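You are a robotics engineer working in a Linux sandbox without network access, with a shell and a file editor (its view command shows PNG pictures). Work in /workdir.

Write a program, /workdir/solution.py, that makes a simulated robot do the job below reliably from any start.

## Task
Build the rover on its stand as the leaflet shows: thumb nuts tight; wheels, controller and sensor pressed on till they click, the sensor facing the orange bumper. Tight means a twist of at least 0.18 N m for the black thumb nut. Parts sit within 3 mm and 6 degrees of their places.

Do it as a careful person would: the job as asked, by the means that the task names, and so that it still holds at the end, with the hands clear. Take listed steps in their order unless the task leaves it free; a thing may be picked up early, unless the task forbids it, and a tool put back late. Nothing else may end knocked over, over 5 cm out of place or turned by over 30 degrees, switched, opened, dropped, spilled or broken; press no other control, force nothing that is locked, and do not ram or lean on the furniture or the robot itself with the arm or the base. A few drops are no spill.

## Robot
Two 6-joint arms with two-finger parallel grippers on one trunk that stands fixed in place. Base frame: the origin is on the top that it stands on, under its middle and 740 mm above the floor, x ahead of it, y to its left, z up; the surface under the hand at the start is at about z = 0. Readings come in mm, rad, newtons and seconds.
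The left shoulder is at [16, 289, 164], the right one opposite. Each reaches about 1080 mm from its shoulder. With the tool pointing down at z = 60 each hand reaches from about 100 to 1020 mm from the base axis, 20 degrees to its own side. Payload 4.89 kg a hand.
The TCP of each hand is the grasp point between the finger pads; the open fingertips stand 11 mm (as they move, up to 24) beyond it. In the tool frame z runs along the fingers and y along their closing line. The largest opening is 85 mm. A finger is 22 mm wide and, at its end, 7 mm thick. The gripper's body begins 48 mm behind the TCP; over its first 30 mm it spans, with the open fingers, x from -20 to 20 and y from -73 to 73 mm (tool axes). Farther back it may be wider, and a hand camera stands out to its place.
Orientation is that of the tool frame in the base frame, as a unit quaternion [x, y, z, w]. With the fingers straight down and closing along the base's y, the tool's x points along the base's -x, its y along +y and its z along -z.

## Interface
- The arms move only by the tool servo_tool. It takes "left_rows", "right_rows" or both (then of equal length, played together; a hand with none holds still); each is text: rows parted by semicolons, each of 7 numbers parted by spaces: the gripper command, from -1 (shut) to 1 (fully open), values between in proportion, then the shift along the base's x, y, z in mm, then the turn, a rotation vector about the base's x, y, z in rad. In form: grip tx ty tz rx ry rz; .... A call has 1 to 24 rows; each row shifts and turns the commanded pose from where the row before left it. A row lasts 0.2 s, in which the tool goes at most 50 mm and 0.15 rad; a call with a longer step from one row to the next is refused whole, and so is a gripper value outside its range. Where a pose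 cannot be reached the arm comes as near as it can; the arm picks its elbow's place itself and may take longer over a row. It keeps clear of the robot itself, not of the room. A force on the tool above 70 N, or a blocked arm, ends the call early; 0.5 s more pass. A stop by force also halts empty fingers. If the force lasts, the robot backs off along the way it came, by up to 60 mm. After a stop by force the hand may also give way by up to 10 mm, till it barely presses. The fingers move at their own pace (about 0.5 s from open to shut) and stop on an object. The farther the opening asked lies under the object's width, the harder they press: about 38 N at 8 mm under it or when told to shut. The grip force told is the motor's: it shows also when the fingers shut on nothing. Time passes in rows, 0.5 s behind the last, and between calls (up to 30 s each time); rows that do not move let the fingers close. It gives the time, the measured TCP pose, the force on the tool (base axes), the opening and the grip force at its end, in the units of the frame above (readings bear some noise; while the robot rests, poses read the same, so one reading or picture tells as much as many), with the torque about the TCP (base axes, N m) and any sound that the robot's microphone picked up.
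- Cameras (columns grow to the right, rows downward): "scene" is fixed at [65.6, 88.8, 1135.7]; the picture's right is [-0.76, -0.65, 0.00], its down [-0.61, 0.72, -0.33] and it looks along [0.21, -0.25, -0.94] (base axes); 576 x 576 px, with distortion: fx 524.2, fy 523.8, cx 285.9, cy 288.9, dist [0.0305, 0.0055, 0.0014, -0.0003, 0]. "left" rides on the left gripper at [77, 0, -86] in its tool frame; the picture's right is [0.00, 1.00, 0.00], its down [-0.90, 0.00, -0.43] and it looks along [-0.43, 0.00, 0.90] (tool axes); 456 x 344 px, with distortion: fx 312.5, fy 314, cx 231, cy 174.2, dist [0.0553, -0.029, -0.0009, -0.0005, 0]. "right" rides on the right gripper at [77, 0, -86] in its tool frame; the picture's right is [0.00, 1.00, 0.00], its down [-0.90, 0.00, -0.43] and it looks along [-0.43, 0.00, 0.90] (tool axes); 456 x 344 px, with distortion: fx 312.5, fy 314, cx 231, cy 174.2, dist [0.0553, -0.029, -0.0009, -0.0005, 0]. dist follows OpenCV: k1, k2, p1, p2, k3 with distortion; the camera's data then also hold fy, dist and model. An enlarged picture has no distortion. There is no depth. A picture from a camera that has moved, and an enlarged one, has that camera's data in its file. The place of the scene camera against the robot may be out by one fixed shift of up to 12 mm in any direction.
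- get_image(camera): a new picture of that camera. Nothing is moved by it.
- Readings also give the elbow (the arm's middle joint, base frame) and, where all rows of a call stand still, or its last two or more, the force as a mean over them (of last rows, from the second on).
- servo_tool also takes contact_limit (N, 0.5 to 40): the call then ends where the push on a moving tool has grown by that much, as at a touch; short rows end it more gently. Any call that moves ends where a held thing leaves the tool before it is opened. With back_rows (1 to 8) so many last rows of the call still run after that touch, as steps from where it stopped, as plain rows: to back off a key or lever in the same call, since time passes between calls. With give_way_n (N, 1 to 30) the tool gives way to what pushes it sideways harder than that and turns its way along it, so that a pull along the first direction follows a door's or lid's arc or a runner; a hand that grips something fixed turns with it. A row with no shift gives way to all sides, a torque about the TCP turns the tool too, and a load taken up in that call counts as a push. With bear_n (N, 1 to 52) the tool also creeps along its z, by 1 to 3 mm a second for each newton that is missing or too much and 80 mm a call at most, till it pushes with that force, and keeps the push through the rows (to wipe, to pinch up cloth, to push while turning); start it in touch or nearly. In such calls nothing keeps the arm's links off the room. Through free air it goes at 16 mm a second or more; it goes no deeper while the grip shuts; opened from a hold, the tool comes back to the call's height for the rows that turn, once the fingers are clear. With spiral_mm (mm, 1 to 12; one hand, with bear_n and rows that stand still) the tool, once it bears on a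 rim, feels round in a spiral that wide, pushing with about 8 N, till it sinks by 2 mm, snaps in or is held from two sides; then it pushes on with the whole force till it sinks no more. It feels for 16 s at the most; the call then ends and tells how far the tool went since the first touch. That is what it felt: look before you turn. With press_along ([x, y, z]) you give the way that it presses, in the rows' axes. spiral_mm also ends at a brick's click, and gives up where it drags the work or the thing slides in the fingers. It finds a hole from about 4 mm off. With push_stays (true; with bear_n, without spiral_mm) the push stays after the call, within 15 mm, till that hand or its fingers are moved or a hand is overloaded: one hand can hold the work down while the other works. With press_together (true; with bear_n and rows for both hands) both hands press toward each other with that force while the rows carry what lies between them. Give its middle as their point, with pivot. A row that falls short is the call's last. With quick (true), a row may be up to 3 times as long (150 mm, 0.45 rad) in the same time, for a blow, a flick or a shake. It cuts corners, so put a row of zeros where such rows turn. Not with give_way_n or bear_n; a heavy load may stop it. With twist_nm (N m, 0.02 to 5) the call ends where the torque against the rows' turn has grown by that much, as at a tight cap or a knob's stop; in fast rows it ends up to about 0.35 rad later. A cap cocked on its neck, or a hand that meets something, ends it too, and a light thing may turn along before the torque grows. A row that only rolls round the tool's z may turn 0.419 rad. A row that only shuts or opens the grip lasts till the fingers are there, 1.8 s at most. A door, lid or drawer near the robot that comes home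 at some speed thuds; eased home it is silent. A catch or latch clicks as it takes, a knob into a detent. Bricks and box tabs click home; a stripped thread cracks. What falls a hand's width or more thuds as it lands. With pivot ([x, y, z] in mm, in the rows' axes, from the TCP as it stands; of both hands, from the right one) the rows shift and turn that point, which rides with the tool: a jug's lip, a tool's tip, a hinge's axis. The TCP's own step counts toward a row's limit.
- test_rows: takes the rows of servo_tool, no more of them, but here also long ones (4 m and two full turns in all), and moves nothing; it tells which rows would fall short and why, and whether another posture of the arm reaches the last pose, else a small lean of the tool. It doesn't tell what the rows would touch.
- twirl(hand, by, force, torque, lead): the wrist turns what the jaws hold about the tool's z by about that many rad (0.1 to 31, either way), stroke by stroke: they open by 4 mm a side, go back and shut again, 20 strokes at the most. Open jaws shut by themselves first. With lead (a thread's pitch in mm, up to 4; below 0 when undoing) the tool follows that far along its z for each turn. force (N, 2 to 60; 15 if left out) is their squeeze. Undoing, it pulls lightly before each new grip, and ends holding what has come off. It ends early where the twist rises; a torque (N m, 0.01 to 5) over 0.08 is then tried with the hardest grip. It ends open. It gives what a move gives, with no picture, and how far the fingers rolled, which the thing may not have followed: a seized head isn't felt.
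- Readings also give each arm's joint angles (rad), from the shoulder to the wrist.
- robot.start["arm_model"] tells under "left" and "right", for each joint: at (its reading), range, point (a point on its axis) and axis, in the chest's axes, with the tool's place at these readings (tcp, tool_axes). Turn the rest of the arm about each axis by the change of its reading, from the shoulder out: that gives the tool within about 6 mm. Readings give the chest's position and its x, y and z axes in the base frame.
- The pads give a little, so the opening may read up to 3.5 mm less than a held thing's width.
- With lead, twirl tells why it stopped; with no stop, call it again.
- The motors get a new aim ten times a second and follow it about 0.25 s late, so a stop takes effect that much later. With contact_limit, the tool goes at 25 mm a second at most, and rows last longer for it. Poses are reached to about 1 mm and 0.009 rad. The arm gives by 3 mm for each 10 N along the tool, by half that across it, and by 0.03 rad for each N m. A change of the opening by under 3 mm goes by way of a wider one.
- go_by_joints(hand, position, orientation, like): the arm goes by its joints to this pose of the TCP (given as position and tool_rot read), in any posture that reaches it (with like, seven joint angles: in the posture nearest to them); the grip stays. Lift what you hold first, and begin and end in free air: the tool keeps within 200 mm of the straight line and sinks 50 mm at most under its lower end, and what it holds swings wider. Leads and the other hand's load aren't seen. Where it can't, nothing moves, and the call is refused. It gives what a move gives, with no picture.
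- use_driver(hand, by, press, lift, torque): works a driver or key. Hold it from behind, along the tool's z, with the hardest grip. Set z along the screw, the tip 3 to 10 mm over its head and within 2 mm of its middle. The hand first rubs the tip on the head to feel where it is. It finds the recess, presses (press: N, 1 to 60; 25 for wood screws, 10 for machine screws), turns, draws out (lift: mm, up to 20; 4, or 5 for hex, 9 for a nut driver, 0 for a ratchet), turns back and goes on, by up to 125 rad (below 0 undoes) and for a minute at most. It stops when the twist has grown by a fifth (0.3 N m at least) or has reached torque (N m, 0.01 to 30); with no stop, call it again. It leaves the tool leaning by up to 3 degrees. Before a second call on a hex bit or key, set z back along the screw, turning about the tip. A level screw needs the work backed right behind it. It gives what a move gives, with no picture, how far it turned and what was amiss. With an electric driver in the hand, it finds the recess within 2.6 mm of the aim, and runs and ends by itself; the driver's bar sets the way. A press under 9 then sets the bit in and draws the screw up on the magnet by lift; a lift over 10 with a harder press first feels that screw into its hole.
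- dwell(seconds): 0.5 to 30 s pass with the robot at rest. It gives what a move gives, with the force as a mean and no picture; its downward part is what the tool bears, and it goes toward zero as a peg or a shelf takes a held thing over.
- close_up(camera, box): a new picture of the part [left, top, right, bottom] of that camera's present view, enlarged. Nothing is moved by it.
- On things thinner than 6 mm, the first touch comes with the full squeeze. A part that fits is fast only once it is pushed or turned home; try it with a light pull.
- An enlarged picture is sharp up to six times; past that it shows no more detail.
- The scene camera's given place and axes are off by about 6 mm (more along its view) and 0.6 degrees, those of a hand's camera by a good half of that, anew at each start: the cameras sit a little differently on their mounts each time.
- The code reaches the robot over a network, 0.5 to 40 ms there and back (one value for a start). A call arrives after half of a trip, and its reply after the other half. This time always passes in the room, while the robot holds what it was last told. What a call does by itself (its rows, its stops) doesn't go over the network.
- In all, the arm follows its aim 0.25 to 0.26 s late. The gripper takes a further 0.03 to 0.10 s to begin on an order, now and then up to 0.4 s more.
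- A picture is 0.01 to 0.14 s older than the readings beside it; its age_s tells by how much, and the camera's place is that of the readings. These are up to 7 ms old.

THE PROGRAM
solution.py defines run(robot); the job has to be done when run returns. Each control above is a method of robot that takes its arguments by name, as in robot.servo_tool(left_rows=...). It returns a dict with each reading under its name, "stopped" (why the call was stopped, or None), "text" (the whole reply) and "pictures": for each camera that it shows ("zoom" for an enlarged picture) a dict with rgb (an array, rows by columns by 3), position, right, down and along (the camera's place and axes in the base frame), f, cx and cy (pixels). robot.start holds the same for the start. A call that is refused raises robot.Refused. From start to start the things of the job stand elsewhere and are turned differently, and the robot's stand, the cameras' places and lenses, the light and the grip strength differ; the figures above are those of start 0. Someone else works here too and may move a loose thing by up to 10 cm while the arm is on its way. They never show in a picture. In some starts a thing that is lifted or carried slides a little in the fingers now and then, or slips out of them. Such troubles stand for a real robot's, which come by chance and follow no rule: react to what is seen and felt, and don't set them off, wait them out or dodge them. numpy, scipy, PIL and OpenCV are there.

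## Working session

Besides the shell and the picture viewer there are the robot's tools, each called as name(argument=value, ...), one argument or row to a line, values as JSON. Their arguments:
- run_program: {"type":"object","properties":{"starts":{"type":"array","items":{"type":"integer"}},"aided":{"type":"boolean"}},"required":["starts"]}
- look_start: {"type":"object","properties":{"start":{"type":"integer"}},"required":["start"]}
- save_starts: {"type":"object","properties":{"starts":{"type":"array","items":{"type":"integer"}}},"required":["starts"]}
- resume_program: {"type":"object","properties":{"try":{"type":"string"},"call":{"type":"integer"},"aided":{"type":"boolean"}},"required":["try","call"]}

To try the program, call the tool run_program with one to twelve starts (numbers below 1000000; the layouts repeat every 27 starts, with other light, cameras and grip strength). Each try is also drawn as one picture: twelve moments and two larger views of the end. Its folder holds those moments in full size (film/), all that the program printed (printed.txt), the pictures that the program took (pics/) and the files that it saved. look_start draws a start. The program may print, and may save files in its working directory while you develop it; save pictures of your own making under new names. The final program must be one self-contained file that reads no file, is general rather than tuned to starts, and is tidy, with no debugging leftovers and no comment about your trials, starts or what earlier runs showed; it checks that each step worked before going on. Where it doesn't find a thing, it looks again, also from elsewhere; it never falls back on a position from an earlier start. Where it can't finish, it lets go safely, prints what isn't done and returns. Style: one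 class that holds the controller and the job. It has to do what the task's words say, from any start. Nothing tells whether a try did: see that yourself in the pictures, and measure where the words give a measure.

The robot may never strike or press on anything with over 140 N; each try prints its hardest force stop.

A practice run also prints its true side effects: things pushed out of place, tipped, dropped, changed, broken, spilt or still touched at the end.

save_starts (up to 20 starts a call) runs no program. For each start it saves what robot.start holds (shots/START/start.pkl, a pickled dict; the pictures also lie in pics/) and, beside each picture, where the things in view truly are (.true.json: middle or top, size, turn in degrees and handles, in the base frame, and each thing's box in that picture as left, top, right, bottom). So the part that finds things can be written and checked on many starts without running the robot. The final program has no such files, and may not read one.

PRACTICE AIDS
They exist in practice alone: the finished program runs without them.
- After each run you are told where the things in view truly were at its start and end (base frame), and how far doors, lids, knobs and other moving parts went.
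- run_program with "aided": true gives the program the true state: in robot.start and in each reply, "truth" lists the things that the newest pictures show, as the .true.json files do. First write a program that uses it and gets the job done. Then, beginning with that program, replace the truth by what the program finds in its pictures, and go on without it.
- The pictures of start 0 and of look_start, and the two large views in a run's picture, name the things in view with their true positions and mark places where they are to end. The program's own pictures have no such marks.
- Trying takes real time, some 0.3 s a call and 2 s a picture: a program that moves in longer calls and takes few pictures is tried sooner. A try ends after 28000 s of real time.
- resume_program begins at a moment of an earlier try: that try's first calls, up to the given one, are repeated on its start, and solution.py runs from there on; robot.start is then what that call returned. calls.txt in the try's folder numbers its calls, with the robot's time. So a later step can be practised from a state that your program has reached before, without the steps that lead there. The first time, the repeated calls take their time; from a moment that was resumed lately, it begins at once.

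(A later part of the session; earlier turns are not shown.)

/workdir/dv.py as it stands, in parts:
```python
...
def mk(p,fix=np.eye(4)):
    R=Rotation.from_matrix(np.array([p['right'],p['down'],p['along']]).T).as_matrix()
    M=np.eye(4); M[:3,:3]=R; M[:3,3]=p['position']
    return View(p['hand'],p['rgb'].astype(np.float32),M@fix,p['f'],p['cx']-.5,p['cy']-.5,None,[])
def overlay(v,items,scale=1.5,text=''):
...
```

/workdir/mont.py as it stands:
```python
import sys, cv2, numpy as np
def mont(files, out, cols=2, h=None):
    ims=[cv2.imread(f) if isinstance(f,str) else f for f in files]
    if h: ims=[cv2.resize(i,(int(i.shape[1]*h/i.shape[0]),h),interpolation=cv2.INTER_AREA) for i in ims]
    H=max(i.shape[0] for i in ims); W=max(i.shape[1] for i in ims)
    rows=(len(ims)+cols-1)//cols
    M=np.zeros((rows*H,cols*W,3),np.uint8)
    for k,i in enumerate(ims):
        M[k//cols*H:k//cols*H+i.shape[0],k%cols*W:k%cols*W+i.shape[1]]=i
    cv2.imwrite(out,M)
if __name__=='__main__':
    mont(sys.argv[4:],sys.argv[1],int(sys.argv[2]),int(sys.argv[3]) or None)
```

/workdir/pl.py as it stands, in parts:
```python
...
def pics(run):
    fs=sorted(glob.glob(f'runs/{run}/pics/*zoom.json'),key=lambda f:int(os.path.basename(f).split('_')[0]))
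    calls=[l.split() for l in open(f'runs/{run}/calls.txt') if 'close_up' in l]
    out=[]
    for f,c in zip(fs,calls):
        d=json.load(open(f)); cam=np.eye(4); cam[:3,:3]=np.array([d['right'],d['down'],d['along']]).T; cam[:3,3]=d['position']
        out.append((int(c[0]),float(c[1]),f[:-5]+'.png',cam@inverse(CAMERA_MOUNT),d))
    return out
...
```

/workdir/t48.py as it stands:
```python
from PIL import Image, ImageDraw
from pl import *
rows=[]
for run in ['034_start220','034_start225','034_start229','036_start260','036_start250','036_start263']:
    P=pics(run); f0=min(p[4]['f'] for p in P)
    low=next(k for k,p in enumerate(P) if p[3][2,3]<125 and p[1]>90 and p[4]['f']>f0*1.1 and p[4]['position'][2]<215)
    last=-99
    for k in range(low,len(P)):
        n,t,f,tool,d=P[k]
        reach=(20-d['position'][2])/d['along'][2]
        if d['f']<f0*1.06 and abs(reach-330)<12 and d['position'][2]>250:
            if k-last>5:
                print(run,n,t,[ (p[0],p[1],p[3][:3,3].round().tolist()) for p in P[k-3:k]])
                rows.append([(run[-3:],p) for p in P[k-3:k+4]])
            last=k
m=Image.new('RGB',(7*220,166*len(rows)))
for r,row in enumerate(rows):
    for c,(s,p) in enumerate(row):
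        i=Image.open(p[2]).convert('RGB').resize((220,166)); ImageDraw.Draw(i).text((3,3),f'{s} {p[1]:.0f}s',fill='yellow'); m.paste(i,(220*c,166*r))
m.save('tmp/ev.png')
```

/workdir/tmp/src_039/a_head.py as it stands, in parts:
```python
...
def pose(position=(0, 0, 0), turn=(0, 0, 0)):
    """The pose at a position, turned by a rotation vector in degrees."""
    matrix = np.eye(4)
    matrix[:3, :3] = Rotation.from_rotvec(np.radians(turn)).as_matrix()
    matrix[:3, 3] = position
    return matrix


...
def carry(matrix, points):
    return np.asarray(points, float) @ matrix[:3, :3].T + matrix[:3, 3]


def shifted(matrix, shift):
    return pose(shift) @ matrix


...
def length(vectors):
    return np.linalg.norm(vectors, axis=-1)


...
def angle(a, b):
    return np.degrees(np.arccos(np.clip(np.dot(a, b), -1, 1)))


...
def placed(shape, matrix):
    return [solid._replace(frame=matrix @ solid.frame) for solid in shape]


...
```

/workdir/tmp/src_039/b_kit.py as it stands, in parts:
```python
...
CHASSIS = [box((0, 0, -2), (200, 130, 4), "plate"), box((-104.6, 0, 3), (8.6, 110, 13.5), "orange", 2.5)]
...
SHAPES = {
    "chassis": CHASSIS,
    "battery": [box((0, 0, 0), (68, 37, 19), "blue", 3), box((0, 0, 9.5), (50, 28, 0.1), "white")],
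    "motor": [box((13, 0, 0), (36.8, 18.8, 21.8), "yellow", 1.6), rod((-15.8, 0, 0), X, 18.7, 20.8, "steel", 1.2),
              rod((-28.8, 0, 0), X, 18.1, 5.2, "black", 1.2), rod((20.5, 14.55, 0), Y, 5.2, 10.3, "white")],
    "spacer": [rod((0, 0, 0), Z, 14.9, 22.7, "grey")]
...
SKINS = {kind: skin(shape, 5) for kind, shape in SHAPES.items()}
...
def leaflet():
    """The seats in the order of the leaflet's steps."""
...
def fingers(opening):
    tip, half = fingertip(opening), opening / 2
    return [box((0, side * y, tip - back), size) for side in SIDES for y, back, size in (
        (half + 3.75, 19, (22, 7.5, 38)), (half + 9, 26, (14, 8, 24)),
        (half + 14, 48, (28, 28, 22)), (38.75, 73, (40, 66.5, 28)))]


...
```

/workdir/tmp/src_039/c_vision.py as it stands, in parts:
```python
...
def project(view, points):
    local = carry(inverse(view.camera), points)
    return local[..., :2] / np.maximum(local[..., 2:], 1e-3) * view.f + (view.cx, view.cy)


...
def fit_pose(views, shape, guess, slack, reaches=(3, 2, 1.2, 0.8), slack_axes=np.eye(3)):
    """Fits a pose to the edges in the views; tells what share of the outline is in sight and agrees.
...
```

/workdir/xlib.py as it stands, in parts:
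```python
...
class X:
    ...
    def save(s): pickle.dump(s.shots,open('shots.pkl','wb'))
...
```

View /workdir/runs/039_start319/film.png

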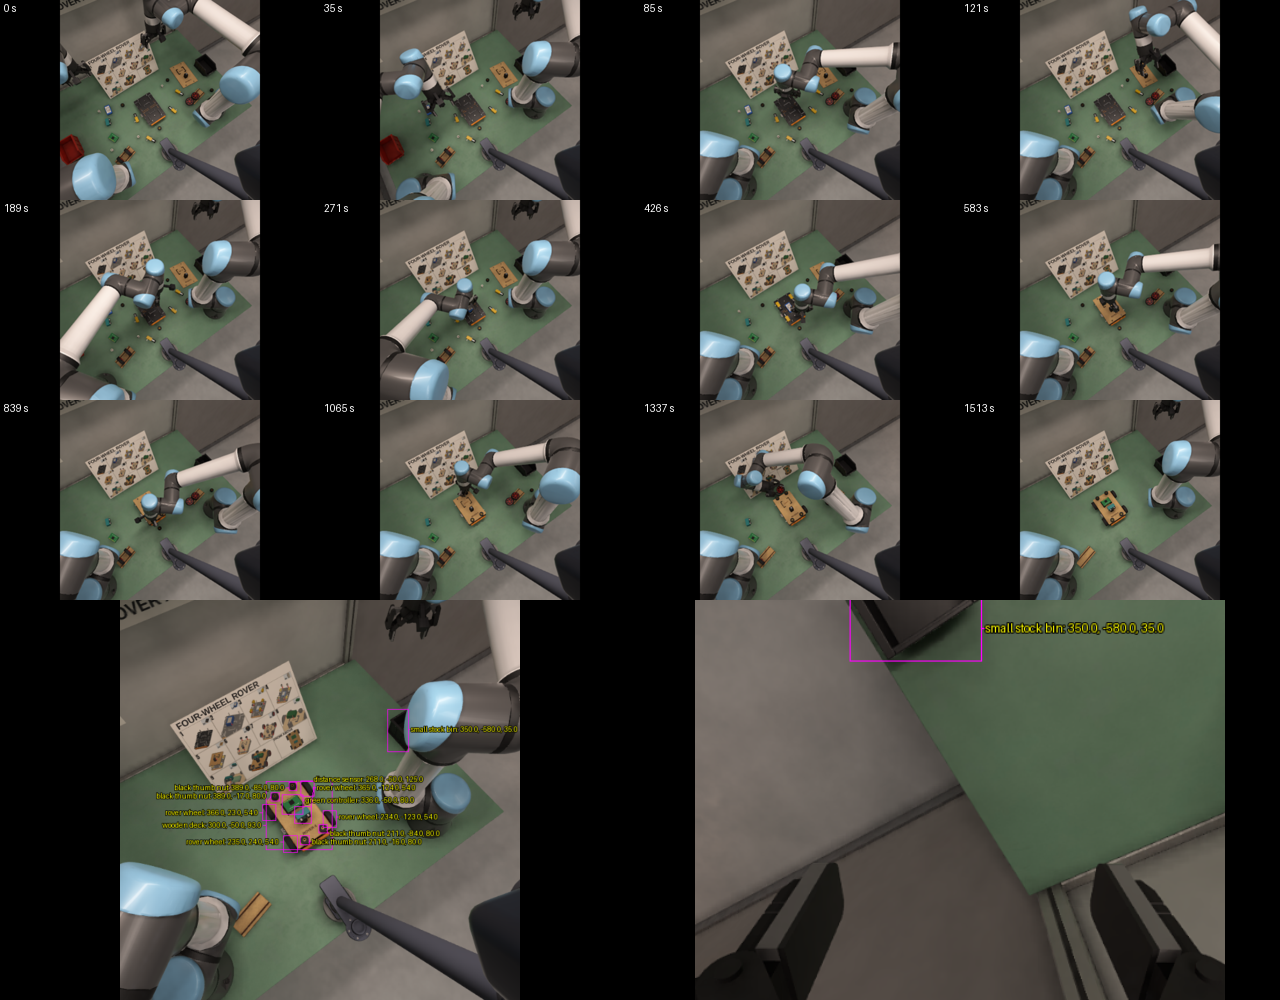

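```bash
cd /workdir && cat pl.py; grep -n "def picture" -A42 src/d_ctrl.py; grep -n "def fit_pose" -A12 src/c_vision.py; grep -n "def view" -A22 src/*.py | head -60; cat dv.py | head -60
```

```text
import json,glob,os,sys,numpy as np
sys.path.insert(0,'/workdir')
from rover import *
def pics(run):
    fs=sorted(glob.glob(f'runs/{run}/pics/*zoom.json'),key=lambda f:int(os.path.basename(f).split('_')[0]))
    calls=[l.split() for l in open(f'runs/{run}/calls.txt') if 'close_up' in l]
    out=[]
    for f,c in zip(fs,calls):
        d=json.load(open(f)); cam=np.eye(4); cam[:3,:3]=np.array([d['right'],d['down'],d['along']]).T; cam[:3,3]=d['position']
        out.append((int(c[0]),float(c[1]),f[:-5]+'.png',cam@inverse(CAMERA_MOUNT),d))
    return out
if __name__=='__main__':
    for n,t,f,tool,d in pics(sys.argv[1]):
        if float(sys.argv[2])<=t<=float(sys.argv[3]): print(n,t,os.path.basename(f),'tcp',tool[:3,3].round(),'z',tool[:3,2].round(2),'x',tool[:3,0].round(2),d['f'])
340:    def picture(self, hand, points=None, margin=12.0):
341-        """A picture by the hand's camera, enlarged round the given points; None if they are out of view."""
342-        frame = FULL_FRAME
343-        if points is not None:
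344-            whole = View(hand, None, self.aim[hand] @ CAMERA_MOUNT, 313.0, 231.0, 174.0, None, None)
345-            pixels = project(whole, points).clip(0, FULL_FRAME[2:])
346-            low, high = pixels.min(0), pixels.max(0)
347-            if (high - low).min() < 2:
348-                return None
349-            border = margin * whole.f / length(points.mean(0) - whole.camera[:3, 3]) + 4
350-            half = np.minimum(max(((high - low) / 2 + border) / (4, 3)).clip(10) * np.array([4, 3]), (228, 172))
351-            middle = ((low + high) / 2).clip(half, FULL_FRAME[2:] - half)
352-            frame = np.r_[middle - half, middle + half]
353-        shot = self.robot.close_up(camera=hand, box=[int(value) for value in frame])["pictures"]["zoom"]
354-        camera = np.eye(4)
355-        camera[:3, :3] = Rotation.from_matrix(np.array([shot["right"], shot["down"], shot["along"]]).T).as_matrix()
356-        camera[:3, 3] = shot["position"]
357-        tool = camera @ inverse(CAMERA_MOUNT)
358-        if hand in self.adrift:
359-            self.aim[hand] = tool
360-            self.adrift.discard(hand)
361-        rgb = np.asarray(shot["rgb"], np.float32)
362-        red, green, blue = rgb.reshape(-1, 3).T
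363-        mat = (green > 1.04 * red) & (green < 1.6 * red) & (green > 1.06 * blue) & (green > 40)
364-        if points is None and (mat.mean() > 0.25 or not self.mat_colours[hand]):
365-            self.mat_colours[hand].append(np.median(rgb.reshape(-1, 3)[mat], 0) if mat.any() else MAT_COLOUR)
366-        rgb = rgb * (MAT_COLOUR / np.median(self.mat_colours[hand], 0)).astype(np.float32)
367-        blockers = placed(fingers(self.reading[f"{hand}_opening"]), tool)
368-        return View(hand, rgb, camera @ self.correction[hand], shot["f"], shot["cx"] - 0.5, shot["cy"] - 0.5,
369-                    tool, blockers)
370-
371-    def true_pose(self, hand):
372-        """The tool's pose as the camera's data give it, which is finer than the reading."""
373-        return self.picture(hand, carry(self.aim[hand], [(-9, -9, 20), (9, 9, 20)])).tool
374-
375-    def among_things(self, view, without=None):
376-        """The view with all that is known to stand in the way."""
377-        return view._replace(blockers=view.blockers + self.bulk(SURE, without))
378-
379-    def find_chassis(self, view):
380-        """The chassis' pose in a view, or None."""
381-        postures = [pose(PLATE_HEIGHT * Z, yaw * Z) for yaw in range(0, 360, 10)]
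382-        for pixel in spot_marks(view, "chassis", cover(view, view.blockers))[:4]:
58:def fit_pose(views, shape, guess, slack, reaches=(3, 2, 1.2, 0.8), slack_axes=np.eye(3)):
59-    """Fits a pose to the edges in the views; tells what share of the outline is in sight and agrees.
60-
61-    slack says how far the pose may leave the guess: three shifts (mm) and three turns (degrees).
62-    """
63-    change, where = np.zeros(6), guess
64-    for reach in reaches:
65-        found = [find_edges(view, shape, where, reach) for view in views]
66-        local, planes, offsets = (np.concatenate([each[k] for each in found]) for k in range(3))
67-        if len(local) < 8:
68-            return Fit(guess)
69-        for _ in range(4):
70-            points = carry(where, local)
from rover import *
import rover, pickle
from mont import mont
np.set_printoptions(precision=2,suppress=True,linewidth=200)
def mk(p,fix=np.eye(4)):
    R=Rotation.from_matrix(np.array([p['right'],p['down'],p['along']]).T).as_matrix()
    M=np.eye(4); M[:3,:3]=R; M[:3,3]=p['position']
    return View(p['hand'],p['rgb'].astype(np.float32),M@fix,p['f'],p['cx']-.5,p['cy']-.5,None,[])
def overlay(v,items,scale=1.5,text=''):
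    im=cv2.resize(np.clip(v.rgb[:,:,::-1],0,255).astype(np.uint8),None,fx=scale,fy=scale,interpolation=cv2.INTER_CUBIC)
    im=(255*(im/255.)**0.7).astype(np.uint8)
    for shape,M in items:
        eye=v.camera[:3,3]; P,N,c=visible_outline(shape,carry(inverse(M),eye),length(eye-M[:3,3])/v.f*7,placed(v.blockers,inverse(M))); P=P[c]
        for u in project(v,carry(M,P)):
            if abs(u).max()<2000: cv2.circle(im,tuple(np.round(((u+.5)*scale-.5)*8).astype(int).tolist()),6,(255,0,255),-1,cv2.LINE_AA,3)
    cv2.putText(im,text,(3,14),0,0.5,(0,255,255),1)
    return im
def show(M): return np.r_[M[:3,3],turn_between(np.eye(4),M)].round(2)
def gain(v):
    w=v.rgb; m=(w[...,1]>1.08*w[...,0])&(w[...,1]>1.1*w[...,2]); return (MAT_COLOUR/np.median(w[m],0)).astype(np.float32)
def truth(st):
    import json,glob
    seen={}
    for f in sorted(glob.glob(f'/workdir/shots/{st}/pics/*.true.json')):
        for t in json.load(open(f))['things']: seen[(t['name'],tuple(t['centre']))]=t
    return list(seen.values())
import json
from PIL import Image
def loadview(path,state,hand=None):
    j=json.load(open(path+'.json')); j['rgb']=np.array(Image.open(path+'.png').convert('RGB'))
    hand=hand or j.get('camera') or j.get('of'); j['hand']=hand
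    v=mk(j,state['correction'][hand]); return v._replace(rgb=v.rgb*(MAT_COLOUR/np.median(state['mat_colours'][hand],0)).astype(np.float32),tool=mk(j).camera@inverse(CAMERA_MOUNT))
def fitdims(items,make,p0,names,reaches=(2,1.2,.8,.6)):
    """items: list of (views,pose). fits shared dims and a pose for each item"""
    p=np.array(p0,float); poses=[M for _,M in items]
    for reach in reaches:
        sh=make(p)
        poses=[fit_pose(vs,sh,M,(1,1,.5,1,1,1),(reach,reach)).pose for (vs,_),M in zip(items,poses)]
        data=[]
        for (vs,_),M in zip(items,poses):
            for v in vs:
                loc,pl,off,_,_=find_edges(v,sh,M,reach)
                d=np.array([abs(distance(s._replace(half=s.half-s.bevel),loc)-s.bevel) for s in sh]); own=d.argmin(0)
                data.append((M,loc,pl,off,own))
        def res(q):
            s2=make(q); out=[]
            for M,loc,pl,off,own in data:
                L=loc.copy()
                for k,(a,b) in enumerate(zip(sh,s2)):
                    m=own==k
                    if m.any(): L[m]=carry(b.frame,carry(inverse(a.frame),loc[m])/a.half*b.half)
                out.append((carry(M,L)*pl).sum(1)-off)
            return np.r_[np.concatenate(out),0.05*(q-p0)]
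        p=least_squares(res,p,loss='cauchy',f_scale=reach/4).x
    print(dict(zip(names,p.round(2)))); return p,poses
```

```bash
cd /workdir && cat > t59.py <<'E'
from dv import *
from pl import pics
import sys
run=sys.argv[1]; cx,cy=float(sys.argv[2]),float(sys.argv[3]); t0=float(sys.argv[4])
P=[p for p in pics(run) if p[1]>t0]; f0=min(p[4]['f'] for p in P)
ch=pose((cx,cy,44)); seats=[s for s in leaflet() if s.kind=='wheel']
others=lambda s:placed(CHASSIS,ch)+[x for q in leaflet() if q.kind in('deck','nut','motor') for x in placed(SHAPES[q.kind],ch@q.where)]
ims=[]
for s in seats:
    res=[]
    for n,t,f,tool,d in P:
        d=dict(d); d['rgb']=np.array(Image.open(f).convert('RGB')); d['hand']='left'; v=mk(d)._replace(blockers=others(s)+placed(fingers(85),tool))
        w=ch@s.where; u=project(v,carry(w,SKINS['wheel'])); H,W=v.rgb.shape[:2]
        if (u.min(0)<0).any() or u[:,0].max()>W or u[:,1].max()>H or np.ptp(u,axis=0).max()<120: continue
        fit=fit_pose([v],SHAPES['wheel'],w,(5,5,5,10,10,10),(6,4,2,1.2,.8))
        if fit.agreement>0.7 and length((fit.pose-w)[:3,3])<9: res.append((t,fit,v,angle(fit.pose[:3,2],w[:3,2])))
    if res:
        t,fit,v,a=res[-1]; print(s.name,(ch@s.where)[:3,3],'t',t,'agree %.2f tilt %.1f'%(fit.agreement,a)); ims.append(overlay(v,[(SHAPES['wheel'],fit.pose)],1,s.name+' tilt %.1f'%a))
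    else: print(s.name,'none')
mont(ims,'tmp/m.png',2,344)
E
python3 t59.py 039_start319 300 -50 1100
```

```text
front left wheel [ 234.  -125.3   55. ] t 1309.0 agree 0.98 tilt 2.3
front right wheel [234.   25.3  55. ] t 1356.2 agree 0.97 tilt 3.2
rear left wheel none
rear right wheel [366.   25.3  55. ] t 1461.1 agree 0.94 tilt 4.5
```

View /workdir/tmp/m.png

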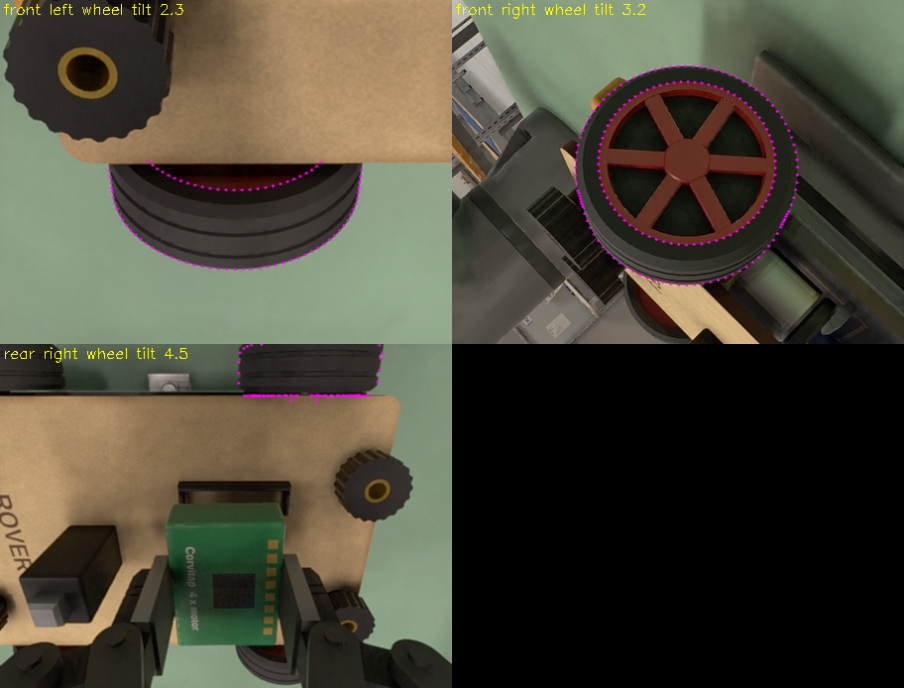

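```bash
cd /workdir && sed -i 's/if (u.min(0)<0).any() or u\[:,0\].max()>W or u\[:,1\].max()>H or np.ptp(u,axis=0).max()<120: continue/if ((u>0)\&(u<(W,H))).all(1).mean()<0.9 or np.ptp(u,axis=0).max()<170: continue/; s/fit.agreement>0.7 and length((fit.pose-w)\[:3,3\])<9/fit.agreement>0.7 and length((fit.pose-w)[:3,3])<12/' t59.py && python3 t59.py 039_start319 300 -50 1100
```

```text
front left wheel [ 234.  -125.3   55. ] t 1309.0 agree 0.98 tilt 2.3
front right wheel [234.   25.3  55. ] t 1356.2 agree 0.97 tilt 3.2
rear left wheel none
rear right wheel [366.   25.3  55. ] t 1442.9 agree 0.92 tilt 0.6
```

View /workdir/tmp/m.png

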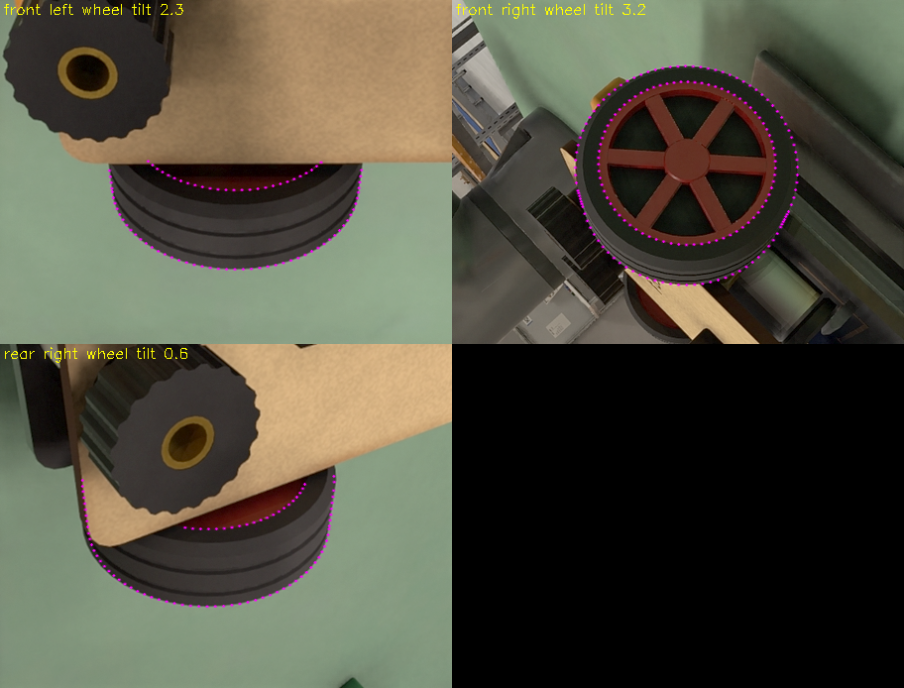

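```bash
cd /workdir && python3 pl.py 039_start319 1385 1412; cat > t60.py <<'E'
from dv import *
from pl import pics
P=[p for p in pics('039_start319') if 1360<p[1]<1425 and length(p[3][:2,3]-(366,-125))<130]
n,t,f,tool,d=P[-1]
ch=pose((300,-50,44)); s=[s for s in leaflet() if s.name=='rear left wheel'][0]
others=placed(CHASSIS,ch)+[x for q in leaflet() if q.kind in('deck','nut','motor') for x in placed(SHAPES[q.kind],ch@q.where)]
d=dict(d); d['rgb']=np.array(Image.open(f).convert('RGB')); d['hand']='left'; v=mk(d)._replace(blockers=others+placed(fingers(85),tool)); w=ch@s.where
fit=max((fit_pose([v],SHAPES['wheel'],shifted(w,np.array(o)),(5,5,5,10,10,10),(3,2,1.2,.8)) for o in product((-4,0,4),repeat=3)),key=lambda f:f.agreement)
print(t,fit.agreement,angle(fit.pose[:3,2],w[:3,2])); cv2.imwrite('tmp/m.png',overlay(v,[(SHAPES['wheel'],fit.pose)],1.3))
E
python3 t60.py
```

```text
936 1385.6 995_zoom.png tcp [ 364. -143.   67.] z [ 0.    0.26 -0.97] x [-0.01 -0.97 -0.26] 1058.4
939 1387.5 998_zoom.png tcp [ 365. -143.   67.] z [ 0.    0.26 -0.97] x [-0.01 -0.97 -0.26] 1058.4
942 1389.2 1001_zoom.png tcp [ 365. -144.   67.] z [ 0.    0.27 -0.96] x [-0.02 -0.96 -0.27] 1058.4
947 1394.7 1006_zoom.png tcp [ 365. -149.  135.] z [ 0.    0.27 -0.96] x [-0.02 -0.96 -0.27] 808.4
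961 1411.9 1021_zoom.png tcp [129. 245. 138.] z [-0.06  0.25 -0.97] x [ 0.27 -0.93 -0.26] 899.3
1394.7 0.9701492537313433 3.1550621230022022
```

View /workdir/tmp/m.png

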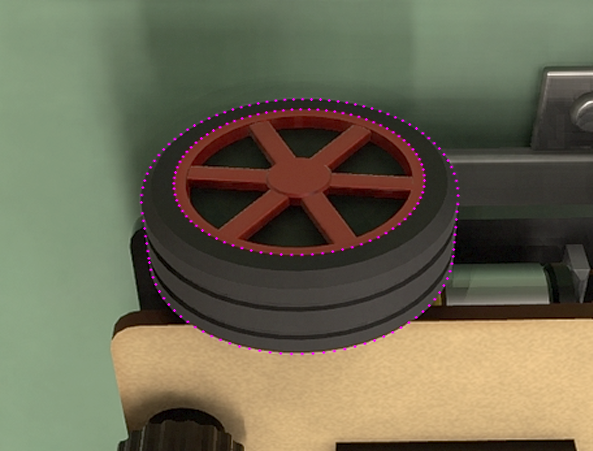

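run_program(
  starts=[326,327,330,332,334,335],
)

```text
start 326: the program ran to its end; ended at 1356 s after 922 calls; force stops 0; side effects: none; picture: runs/040_start326/film.png
truly, at the start (base frame, mm): yellow gear motor middle [302.0, 17.0, 11.0], turned -11.0 degrees; yellow gear motor middle [212.0, 55.0, 11.0], turned 149.0 degrees; yellow gear motor middle [181.0, -191.0, 11.0], turned -1.0 degrees; yellow gear motor middle [198.0, -325.0, 11.0], turned 150.0 degrees; blue battery pack middle [442.0, -66.0, 10.0], turned -79.0 degrees; wooden deck middle [436.0, -480.0, 26.0], turned -95.0 degrees; white spacer middle [151.0, -65.0, 12.0], turned 120.0 degrees; white spacer middle [355.0, -259.0, 12.0], turned 34.0 degrees; white spacer middle [157.0, -20.0, 12.0], turned 108.0 degrees; white spacer middle [354.0, 284.0, 12.0], turned -160.0 degrees; rover wheel middle [111.0, 86.0, 34.0], turned 20.0 degrees; rover wheel middle [90.0, 143.0, 34.0], turned -160.0 degrees; rover wheel middle [220.0, -412.0, 34.0], turned -4.0 degrees; rover wheel middle [215.0, -472.0, 34.0], turned 176.0 degrees; black thumb nut middle [426.0, -322.0, 9.0], turned 35.0 degrees; black thumb nut middle [481.0, -132.0, 9.0], turned -82.0 degrees
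truly, at the end (base frame, mm): blue battery pack middle [300.0, -101.0, 54.0], turned -90.0 degrees; wooden deck middle [300.0, -100.0, 93.0], turned -90.0 degrees; black thumb nut middle [211.0, -66.0, 80.0], turned 13.0 degrees; black thumb nut middle [389.0, -134.0, 80.0], turned -148.0 degrees; black thumb nut middle [211.0, -134.0, 80.0], turned -14.0 degrees; green controller middle [336.0, -100.0, 80.0], turned -90.0 degrees; distance sensor middle [268.0, -100.0, 125.0], turned -90.0 degrees; small stock bin middle [350.0, -630.0, 35.0], turned -90.0 degrees; small stock bin middle [350.0, 430.0, 35.0], turned -90.0 degrees
The rover is built.

start 327: the program ran to its end; ended at 1465 s after 980 calls; force stops 0; side effects: none; picture: runs/040_start327/film.png
truly, at the start (base frame, mm): yellow gear motor middle [159.0, 37.0, 11.0], turned -36.0 degrees; yellow gear motor middle [271.0, 44.0, 11.0], turned -151.0 degrees; yellow gear motor middle [128.0, -126.0, 11.0], turned 31.0 degrees; yellow gear motor middle [357.0, -147.0, 11.0], turned -156.0 degrees; blue battery pack middle [403.0, 290.0, 10.0], turned -30.0 degrees; wooden deck middle [422.0, -356.0, 26.0], turned 15.0 degrees; white spacer middle [182.0, 232.0, 12.0], turned 94.0 degrees; white spacer middle [378.0, 95.0, 12.0], turned -137.0 degrees; white spacer middle [415.0, 151.0, 12.0], turned 60.0 degrees; rover wheel middle [315.0, 145.0, 34.0], turned -4.0 degrees; rover wheel middle [319.0, 205.0, 34.0], turned 176.0 degrees; rover wheel middle [277.0, -325.0, 34.0], turned -22.0 degrees; rover wheel middle [254.0, -381.0, 34.0], turned 158.0 degrees; black thumb nut middle [108.0, -222.0, 9.0], turned 24.0 degrees; black thumb nut middle [483.0, -179.0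, 9.0], turned -103.0 degrees; black thumb nut middle [442.0, -129.0, 9.0], turned 37.0 degrees
truly, at the end (base frame, mm): wooden deck middle [300.0, -49.0, 93.0], turned -90.0 degrees; rover wheel middle [233.0, 24.0, 54.0], turned 0.0 degrees; rover wheel middle [234.0, -123.0, 54.0], turned 0.0 degrees; rover wheel middle [366.0, -123.0, 54.0], turned -1.0 degrees; rover wheel middle [365.0, 23.0, 54.0], turned -1.0 degrees; black thumb nut middle [389.0, -16.0, 80.0], turned -109.0 degrees; black thumb nut middle [211.0, -16.0, 80.0], turned -123.0 degrees; black thumb nut middle [211.0, -84.0, 80.0], turned -10.0 degrees; black thumb nut middle [389.0, -84.0, 80.0], turned -60.0 degrees; green controller middle [336.0, -50.0, 80.0], turned 89.0 degrees; distance sensor middle [267.0, -49.0, 125.0], turned -90.0 degrees; small stock bin middle [350.0, -580.0, 35.0], turned -90.0 degrees
A motor is not where it should be; looking for it.
The rover is built.

start 330: the program ran to its end; ended at 1921 s after 1399 calls; force stops 0; side effects: none; picture: runs/040_start330/film.png
truly, at the start (base frame, mm): yellow gear motor middle [309.0, 87.0, 11.0], turned -24.0 degrees; yellow gear motor middle [170.0, 82.0, 11.0], turned -156.0 degrees; yellow gear motor middle [227.0, -182.0, 11.0], turned 27.0 degrees; yellow gear motor middle [135.0, -143.0, 11.0], turned -179.0 degrees; blue battery pack middle [36.0, -109.0, 10.0], turned 24.0 degrees; wooden deck middle [345.0, -439.0, 26.0], turned -87.0 degrees; white spacer middle [501.0, 204.0, 12.0], turned 4.0 degrees; white spacer middle [361.0, -107.0, 12.0], turned 11.0 degrees; white spacer middle [382.0, 247.0, 12.0], turned -59.0 degrees; white spacer middle [112.0, -20.0,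 12.0], turned -80.0 degrees; rover wheel middle [112.0, 211.0, 34.0], turned 16.0 degrees; rover wheel middle [96.0, 269.0, 34.0], turned -164.0 degrees; rover wheel middle [54.0, -258.0, 34.0], turned -17.0 degrees; rover wheel middle [38.0, -293.0, 29.0], turned -180.0 degrees; black thumb nut middle [351.0, -322.0, 9.0], turned 175.0 degrees; black thumb nut middle [382.0, -167.0, 9.0], turned -124.0 degrees
truly, at the end (base frame, mm): wooden deck middle [250.0, -50.0, 93.0], turned -90.0 degrees; white spacer middle [161.0, -84.0, 55.0], turned 16.0 degrees; white spacer middle [161.0, -16.0, 55.0], turned -130.0 degrees; rover wheel middle [185.0, -124.0, 54.0], turned 180.0 degrees; rover wheel middle [315.0, -124.0, 54.0], turned 0.0 degrees; rover wheel middle [317.0, 23.0, 54.0], turned -166.0 degrees; rover wheel middle [184.0, 23.0, 54.0], turned -1.0 degrees; black thumb nut middle [161.0, -84.0, 80.0], turned 153.0 degrees; black thumb nut middle [161.0, -16.0, 80.0], turned -147.0 degrees; black thumb nut middle [339.0, -84.0, 80.0], turned 179.0 degrees; black thumb nut middle [339.0, -16.0, 80.0], turned 161.0 degrees; green controller middle [286.0, -50.0, 80.0], turned -90.0 degrees; distance sensor middle [218.0, -50.0, 125.0], turned -90.0 degrees; small stock bin middle [300.0, -580.0, 35.0], turned -90.0 degrees
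A spacer is not where it should be; looking for it.
A wheel is not where it should be; looking for it.
A wheel is not where it should be; looking for it.
A wheel is not where it should be; looking for it.
The rover is built.

start 332: the program ran to its end; ended at 1681 s after 1175 calls; force stops 0; side effects: none; picture: runs/040_start332/film.png
truly, at the start (base frame, mm): yellow gear motor middle [144.0, 46.0, 11.0], turned 23.0 degrees; yellow gear motor middle [246.0, 173.0, 11.0], turned 169.0 degrees; yellow gear motor middle [258.0, -81.0, 11.0], turned -27.0 degrees; yellow gear motor middle [356.0, -52.0, 11.0], turned 148.0 degrees; blue battery pack middle [343.0, 412.0, 10.0], turned -25.0 degrees; wooden deck middle [431.0, -338.0, 26.0], turned -94.0 degrees; white spacer middle [359.0, 335.0, 12.0], turned -94.0 degrees; white spacer middle [424.0, 43.0, 12.0], turned -167.0 degrees; white spacer middle [93.0, 204.0, 12.0], turned 57.0 degrees; white spacer middle [122.0, 109.0, 12.0], turned 30.0 degrees; rover wheel middle [76.0, -211.0, 34.0], turned 37.0 degrees; rover wheel middle [112.0, -259.0, 34.0], turned -143.0 degrees; black thumb nut middle [475.0, -6.0, 9.0], turned -86.0 degrees; black thumb nut middle [356.0, -184.0, 9.0], turned 166.0 degrees; black thumb nut middle [372.0, 149.0, 9.0], turned -159.0 degrees; black thumb nut middle [484.0, -173.0, 9.0], turned 39.0 degrees
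truly, at the end (base frame, mm): wooden deck middle [301.0, 50.0, 93.0], turned -90.0 degrees; rover wheel middle [366.0, -23.0, 54.0], turned -179.0 degrees; rover wheel middle [366.0, 123.0, 54.0], turned -179.0 degrees; rover wheel middle [233.0, -23.0, 54.0], turned -1.0 degrees; rover wheel middle [235.0, 123.0, 54.0], turned -1.0 degrees; black thumb nut middle [211.0, 84.0, 80.0], turned -161.0 degrees; black thumb nut middle [210.0, 16.0, 80.0], turned 120.0 degrees; black thumb nut middle [388.0, 16.0, 80.0], turned -175.0 degrees; black thumb nut middle [389.0, 84.0, 80.0], turned -8.0 degrees; green controller middle [337.0, 50.0, 80.0], turned 90.0 degrees; distance sensor middle [268.0, 50.0, 125.0], turned -90.0 degrees; small stock bin middle [350.0, 580.0, 35.0], turned -90.0 degrees
A motor is not where it should be; looking for it.
A spacer is not where it should be; looking for it.
A nut is not where it should be; looking for it.
The rover is built.

start 334: the program ran to its end; ended at 1484 s after 1022 calls; force stops 0; side effects: none; picture: runs/040_start334/film.png
truly, at the start (base frame, mm): yellow gear motor middle [274.0, 88.0, 11.0], turned -7.0 degrees; yellow gear motor middle [154.0, 129.0, 11.0], turned 152.0 degrees; yellow gear motor middle [318.0, -206.0, 11.0], turned -22.0 degrees; yellow gear motor middle [182.0, -164.0, 11.0], turned -176.0 degrees; blue battery pack middle [143.0, 311.0, 10.0], turned -139.0 degrees; wooden deck middle [423.0, -379.0, 26.0], turned 90.0 degrees; white spacer middle [171.0, 32.0, 12.0], turned 93.0 degrees; white spacer middle [459.0, 223.0, 12.0], turned -46.0 degrees; white spacer middle [238.0, 284.0, 12.0], turned 113.0 degrees; white spacer middle [435.0, 257.0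, 12.0], turned 93.0 degrees; rover wheel middle [333.0, 189.0, 34.0], turned 13.0 degrees; rover wheel middle [319.0, 247.0, 34.0], turned -167.0 degrees; rover wheel middle [232.0, -388.0, 34.0], turned 32.0 degrees; rover wheel middle [264.0, -439.0, 34.0], turned -148.0 degrees; black thumb nut middle [231.0, -215.0, 9.0], turned 35.0 degrees; black thumb nut middle [406.0, -67.0, 9.0], turned -56.0 degrees
truly, at the end (base frame, mm): wooden deck middle [301.0, -49.0, 93.0], turned -90.0 degrees; white spacer middle [211.0, -17.0, 55.0], turned -10.0 degrees; rover wheel middle [235.0, 23.0, 54.0], turned 0.0 degrees; rover wheel middle [235.0, -123.0, 54.0], turned 0.0 degrees; rover wheel middle [366.0, 24.0, 54.0], turned 180.0 degrees; rover wheel middle [367.0, -123.0, 54.0], turned 179.0 degrees; black thumb nut middle [211.0, -16.0, 80.0], turned -2.0 degrees; black thumb nut middle [390.0, -84.0, 80.0], turned -87.0 degrees; black thumb nut middle [389.0, -16.0, 80.0], turned 134.0 degrees; black thumb nut middle [212.0, -84.0, 80.0], turned 166.0 degrees; green controller middle [337.0, -49.0, 80.0], turned -90.0 degrees; distance sensor middle [268.0, -49.0, 125.0], turned -90.0 degrees; small stock bin middle [350.0, -580.0, 35.0], turned -90.0 degrees; small stock bin middle [350.0, 480.0, 35.0], turned -90.0 degrees
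A battery is not where it should be; looking for it.
A nut is not where it should be; looking for it.
The rover is built.

start 335: the program ran to its end; ended at 1484 s after 1041 calls; force stops 0; side effects: none; picture: runs/040_start335/film.png
truly, at the start (base frame, mm): yellow gear motor middle [323.0, 223.0, 11.0], turned -34.0 degrees; yellow gear motor middle [235.0, 216.0, 11.0], turned 160.0 degrees; yellow gear motor middle [172.0, -15.0, 11.0], turned -7.0 degrees; yellow gear motor middle [226.0, -154.0, 11.0], turned -161.0 degrees; blue battery pack middle [96.0, 181.0, 10.0], turned -155.0 degrees; wooden deck middle [521.0, -268.0, 26.0], turned 98.0 degrees; white spacer middle [432.0, -125.0, 12.0], turned 62.0 degrees; white spacer middle [338.0, -147.0, 12.0], turned 48.0 degrees; white spacer middle [345.0, 383.0, 12.0], turned -81.0 degrees; white spacer middle [428.0, 141.0, 12.0], turned -157.0 degrees; rover wheel middle [257.0, 360.0, 34.0], turned 31.0 degrees; rover wheel middle [98.0, -190.0, 34.0], turned 1.0 degrees; rover wheel middle [99.0, -249.0, 34.0], turned -179.0 degrees; black thumb nut middle [277.0, 153.0, 9.0], turned -63.0 degrees; black thumb nut middle [453.0, 33.0, 9.0], turned 137.0 degrees; black thumb nut middle [271.0, -245.0, 9.0], turned 160.0 degrees
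truly, at the end (base frame, mm): wooden deck middle [301.0, 50.0, 93.0], turned -90.0 degrees; rover wheel middle [235.0, 123.0, 54.0], turned 0.0 degrees; rover wheel middle [366.0, -24.0, 54.0], turned 1.0 degrees; rover wheel middle [233.0, -24.0, 54.0], turned -1.0 degrees; rover wheel middle [365.0, 123.0, 54.0], turned 0.0 degrees; black thumb nut middle [211.0, 84.0, 80.0], turned -78.0 degrees; black thumb nut middle [389.0, 16.0, 80.0], turned 30.0 degrees; black thumb nut middle [211.0, 16.0, 80.0], turned 141.0 degrees; black thumb nut middle [389.0, 84.0, 80.0], turned -133.0 degrees; green controller middle [337.0, 50.0, 80.0], turned 90.0 degrees; distance sensor middle [268.0, 49.0, 125.0], turned -90.0 degrees; small stock bin middle [350.0, -480.0, 35.0], turned -90.0 degrees
A battery is not where it should be; looking for it.
The rover is built.
```

```bash
cd /workdir && cat > t61.py <<'E'
from dv import *
from pl import pics
ims=[]
for run,c in (('040_start326',(300,-100)),('040_start330',(250,-50))):
  A=pics(run); ch=pose((*c,44))
  others=placed(CHASSIS,ch)+[x for q in leaflet() if q.kind in('deck','nut','motor') for x in placed(SHAPES[q.kind],ch@q.where)]
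  for s in [s for s in leaflet() if s.kind=='wheel']:
    w=ch@s.where
    k=max(k for k,p in enumerate(A) if length(carry(p[3],15*Z)-w[:3,3])<28)
    n,t,f,tool,d=A[k+1]
    d=dict(d); d['rgb']=np.array(Image.open(f).convert('RGB')); d['hand']='left'; v=mk(d)._replace(blockers=others+placed(fingers(85),tool))
    fit=max((fit_pose([v],SHAPES['wheel'],shifted(w,np.array(o)),(5,5,5,10,10,10),(3,2,1.2,.8)) for o in product((-4,0,4),repeat=3)),key=lambda f:f.agreement)
    a=angle(fit.pose[:3,2],w[:3,2]); print(run,s.name,t,'agree %.2f tilt %.1f'%(fit.agreement,a)); ims.append(overlay(v,[(SHAPES['wheel'],fit.pose)],1,run[-3:]+' '+s.name+' %.1f'%a))
mont(ims,'tmp/m.png',4,280)
E
python3 t61.py; python3 - <<'E'
from PIL import Image, ImageDraw
import glob
runs=sorted(glob.glob('/workdir/runs/039_*')+glob.glob('/workdir/runs/040_*'))
m=Image.new('RGB',(4*380,3*380))
for k,r in enumerate(runs):
    i=Image.open(sorted(glob.glob(r+'/film/*.png'))[-1]).convert('RGB'); W,H=i.size
    i=i.crop((int(W*.2),int(H*.22),int(W*.8),int(H*.82))).resize((380,380)); ImageDraw.Draw(i).text((3,3),r[-3:],fill='yellow'); m.paste(i,(k%4*380,k//4*380))
m.save('/workdir/tmp/ends.png')
E
sed -i "s/for run in \[.*\]:/for run in sys.argv[1:]:/" t48.py; python3 t48.py 039_start302 039_start306 039_start314 039_start320; cp tmp/ev.png tmp/ev1.png; python3 t48.py 040_start327 040_start330 040_start332 040_start334 040_start335
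```

```text
040_start326 front left wheel 1160.6 agree 0.88 tilt 2.6
040_start326 front right wheel 1197.6 agree 0.99 tilt 2.9
040_start326 rear left wheel 1240.0 agree 0.89 tilt 2.7
040_start326 rear right wheel 1274.2 agree 0.95 tilt 2.8
040_start330 front left wheel 1500.8 agree 0.98 tilt 2.7
040_start330 front right wheel 1588.6 agree 1.00 tilt 3.4
040_start330 rear left wheel 1706.1 agree 1.00 tilt 3.1
040_start330 rear right wheel 1839.8 agree 0.98 tilt 2.9
039_start302 397 395.2 [(381, 376.0, [389.0, -84.0, 117.0]), (385, 383.2, [389.0, 269.0, 44.0]), (393, 391.7, [391.0, 269.0, 114.0])]
039_start302 774 1262.1 [(751, 1237.9, [234.0, -142.0, 67.0]), (754, 1239.7, [235.0, -142.0, 67.0]), (766, 1253.5, [329.0, -223.0, 55.0])]
039_start306 153 134.9 [(138, 120.0, [360.0, 401.0, 113.0]), (141, 124.0, [359.0, 405.0, 27.0]), (144, 125.7, [361.0, 408.0, 25.0])]
039_start306 206 190.6 [(197, 182.8, [449.0, -390.0, 336.0]), (200, 185.2, [259.0, -296.0, 325.0]), (203, 187.7, [168.0, -156.0, 323.0])]
039_start306 388 359.1 [(373, 346.4, [197.0, 277.0, 32.0]), (376, 348.2, [197.0, 276.0, 31.0]), (379, 349.9, [197.0, 277.0, 31.0])]
039_start306 1025 1497.7 [(1010, 1483.2, [316.0, 326.0, 29.0]), (1013, 1485.0, [316.0, 326.0, 28.0]), (1016, 1486.8, [316.0, 326.0, 29.0])]
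039_start314 613 702.0 [(598, 567.9, [163.0, -84.0, 105.0]), (604, 694.6, [162.0, -84.0, 170.0]), (609, 698.7, [191.0, -145.0, 114.0])]
039_start314 984 1416.3 [(971, 1405.1, [182.0, -372.0, 39.0]), (974, 1406.9, [181.0, -371.0, 38.0]), (977, 1408.7, [181.0, -371.0, 38.0])]
039_start320 215 174.3 [(210, 170.9, [170.0, 160.0, 325.0]), (211, 171.1, [170.0, 160.0, 325.0]), (212, 171.2, [170.0, 160.0, 325.0])]
039_start320 1021 1475.0 [(1004, 1457.3, [366.0, 25.0, 132.0]), (1009, 1461.5, [327.0, -234.0, 114.0]), (1012, 1465.5, [326.0, -235.0, 28.0])]
039_start320 1079 1533.5 [(1072, 1527.7, [260.0, 304.0, 324.0]), (1075, 1530.4, [171.0, 162.0, 323.0]), (1076, 1530.5, [171.0, 162.0, 323.0])]
040_start327 171 155.4 [(158, 142.2, [140.0, -112.0, 114.0]), (161, 146.2, [139.0, -113.0, 30.0]), (164, 148.0, [141.0, -113.0, 29.0])]
040_start330 565 554.2 [(549, 537.4, [382.0, 246.0, 36.0]), (552, 539.2, [383.0, 247.0, 37.0]), (555, 541.0, [382.0, 246.0, 37.0])]
040_start330 1144 1643.2 [(1123, 1615.2, [97.0, 269.0, 40.0]), (1130, 1624.5, [409.0, 207.0, 48.0]), (1140, 1639.4, [408.0, 179.0, 117.0])]
040_start330 1212 1717.0 [(1192, 1695.4, [315.0, -142.0, 63.0]), (1203, 1706.1, [313.0, -128.0, 133.0]), (1208, 1713.2, [64.0, -228.0, 130.0])]
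040_start330 1251 1757.3 [(1236, 1741.3, [55.0, -219.0, 35.0]), (1239, 1743.1, [56.0, -218.0, 36.0]), (1242, 1744.9, [55.0, -217.0, 36.0])]
040_start332 251 230.6 [(236, 214.5, [326.0, -72.0, 108.0]), (239, 218.5, [341.0, -47.0, 31.0]), (242, 220.3, [341.0, -46.0, 31.0])]
040_start332 380 372.8 [(365, 359.6, [124.0, 106.0, 38.0]), (368, 361.4, [123.0, 107.0, 37.0]), (371, 363.2, [123.0, 108.0, 37.0])]
040_start332 618 615.1 [(603, 595.3, [211.0, 16.0, 106.0]), (607, 602.3, [212.0, 15.0, 103.0]), (614, 609.2, [216.0, 14.0, 173.0])]
040_start332 749 779.4 [(744, 776.0, [166.0, 161.0, 326.0]), (745, 776.2, [166.0, 161.0, 326.0]), (746, 776.3, [166.0, 161.0, 326.0])]
040_start334 138 130.5 [(125, 119.5, [151.0, 303.0, 27.0]), (128, 121.3, [151.0, 304.0, 27.0]), (131, 123.0, [150.0, 303.0, 27.0])]
040_start334 525 509.8 [(510, 496.0, [475.0, -159.0, 29.0]), (513, 497.7, [476.0, -160.0, 29.0]), (516, 499.5, [475.0, -160.0, 29.0])]
040_start335 132 128.1 [(115, 105.9, [257.0, -299.0, 327.0]), (118, 108.4, [170.0, -160.0, 324.0]), (124, 118.5, [108.0, 156.0, 111.0])]
```

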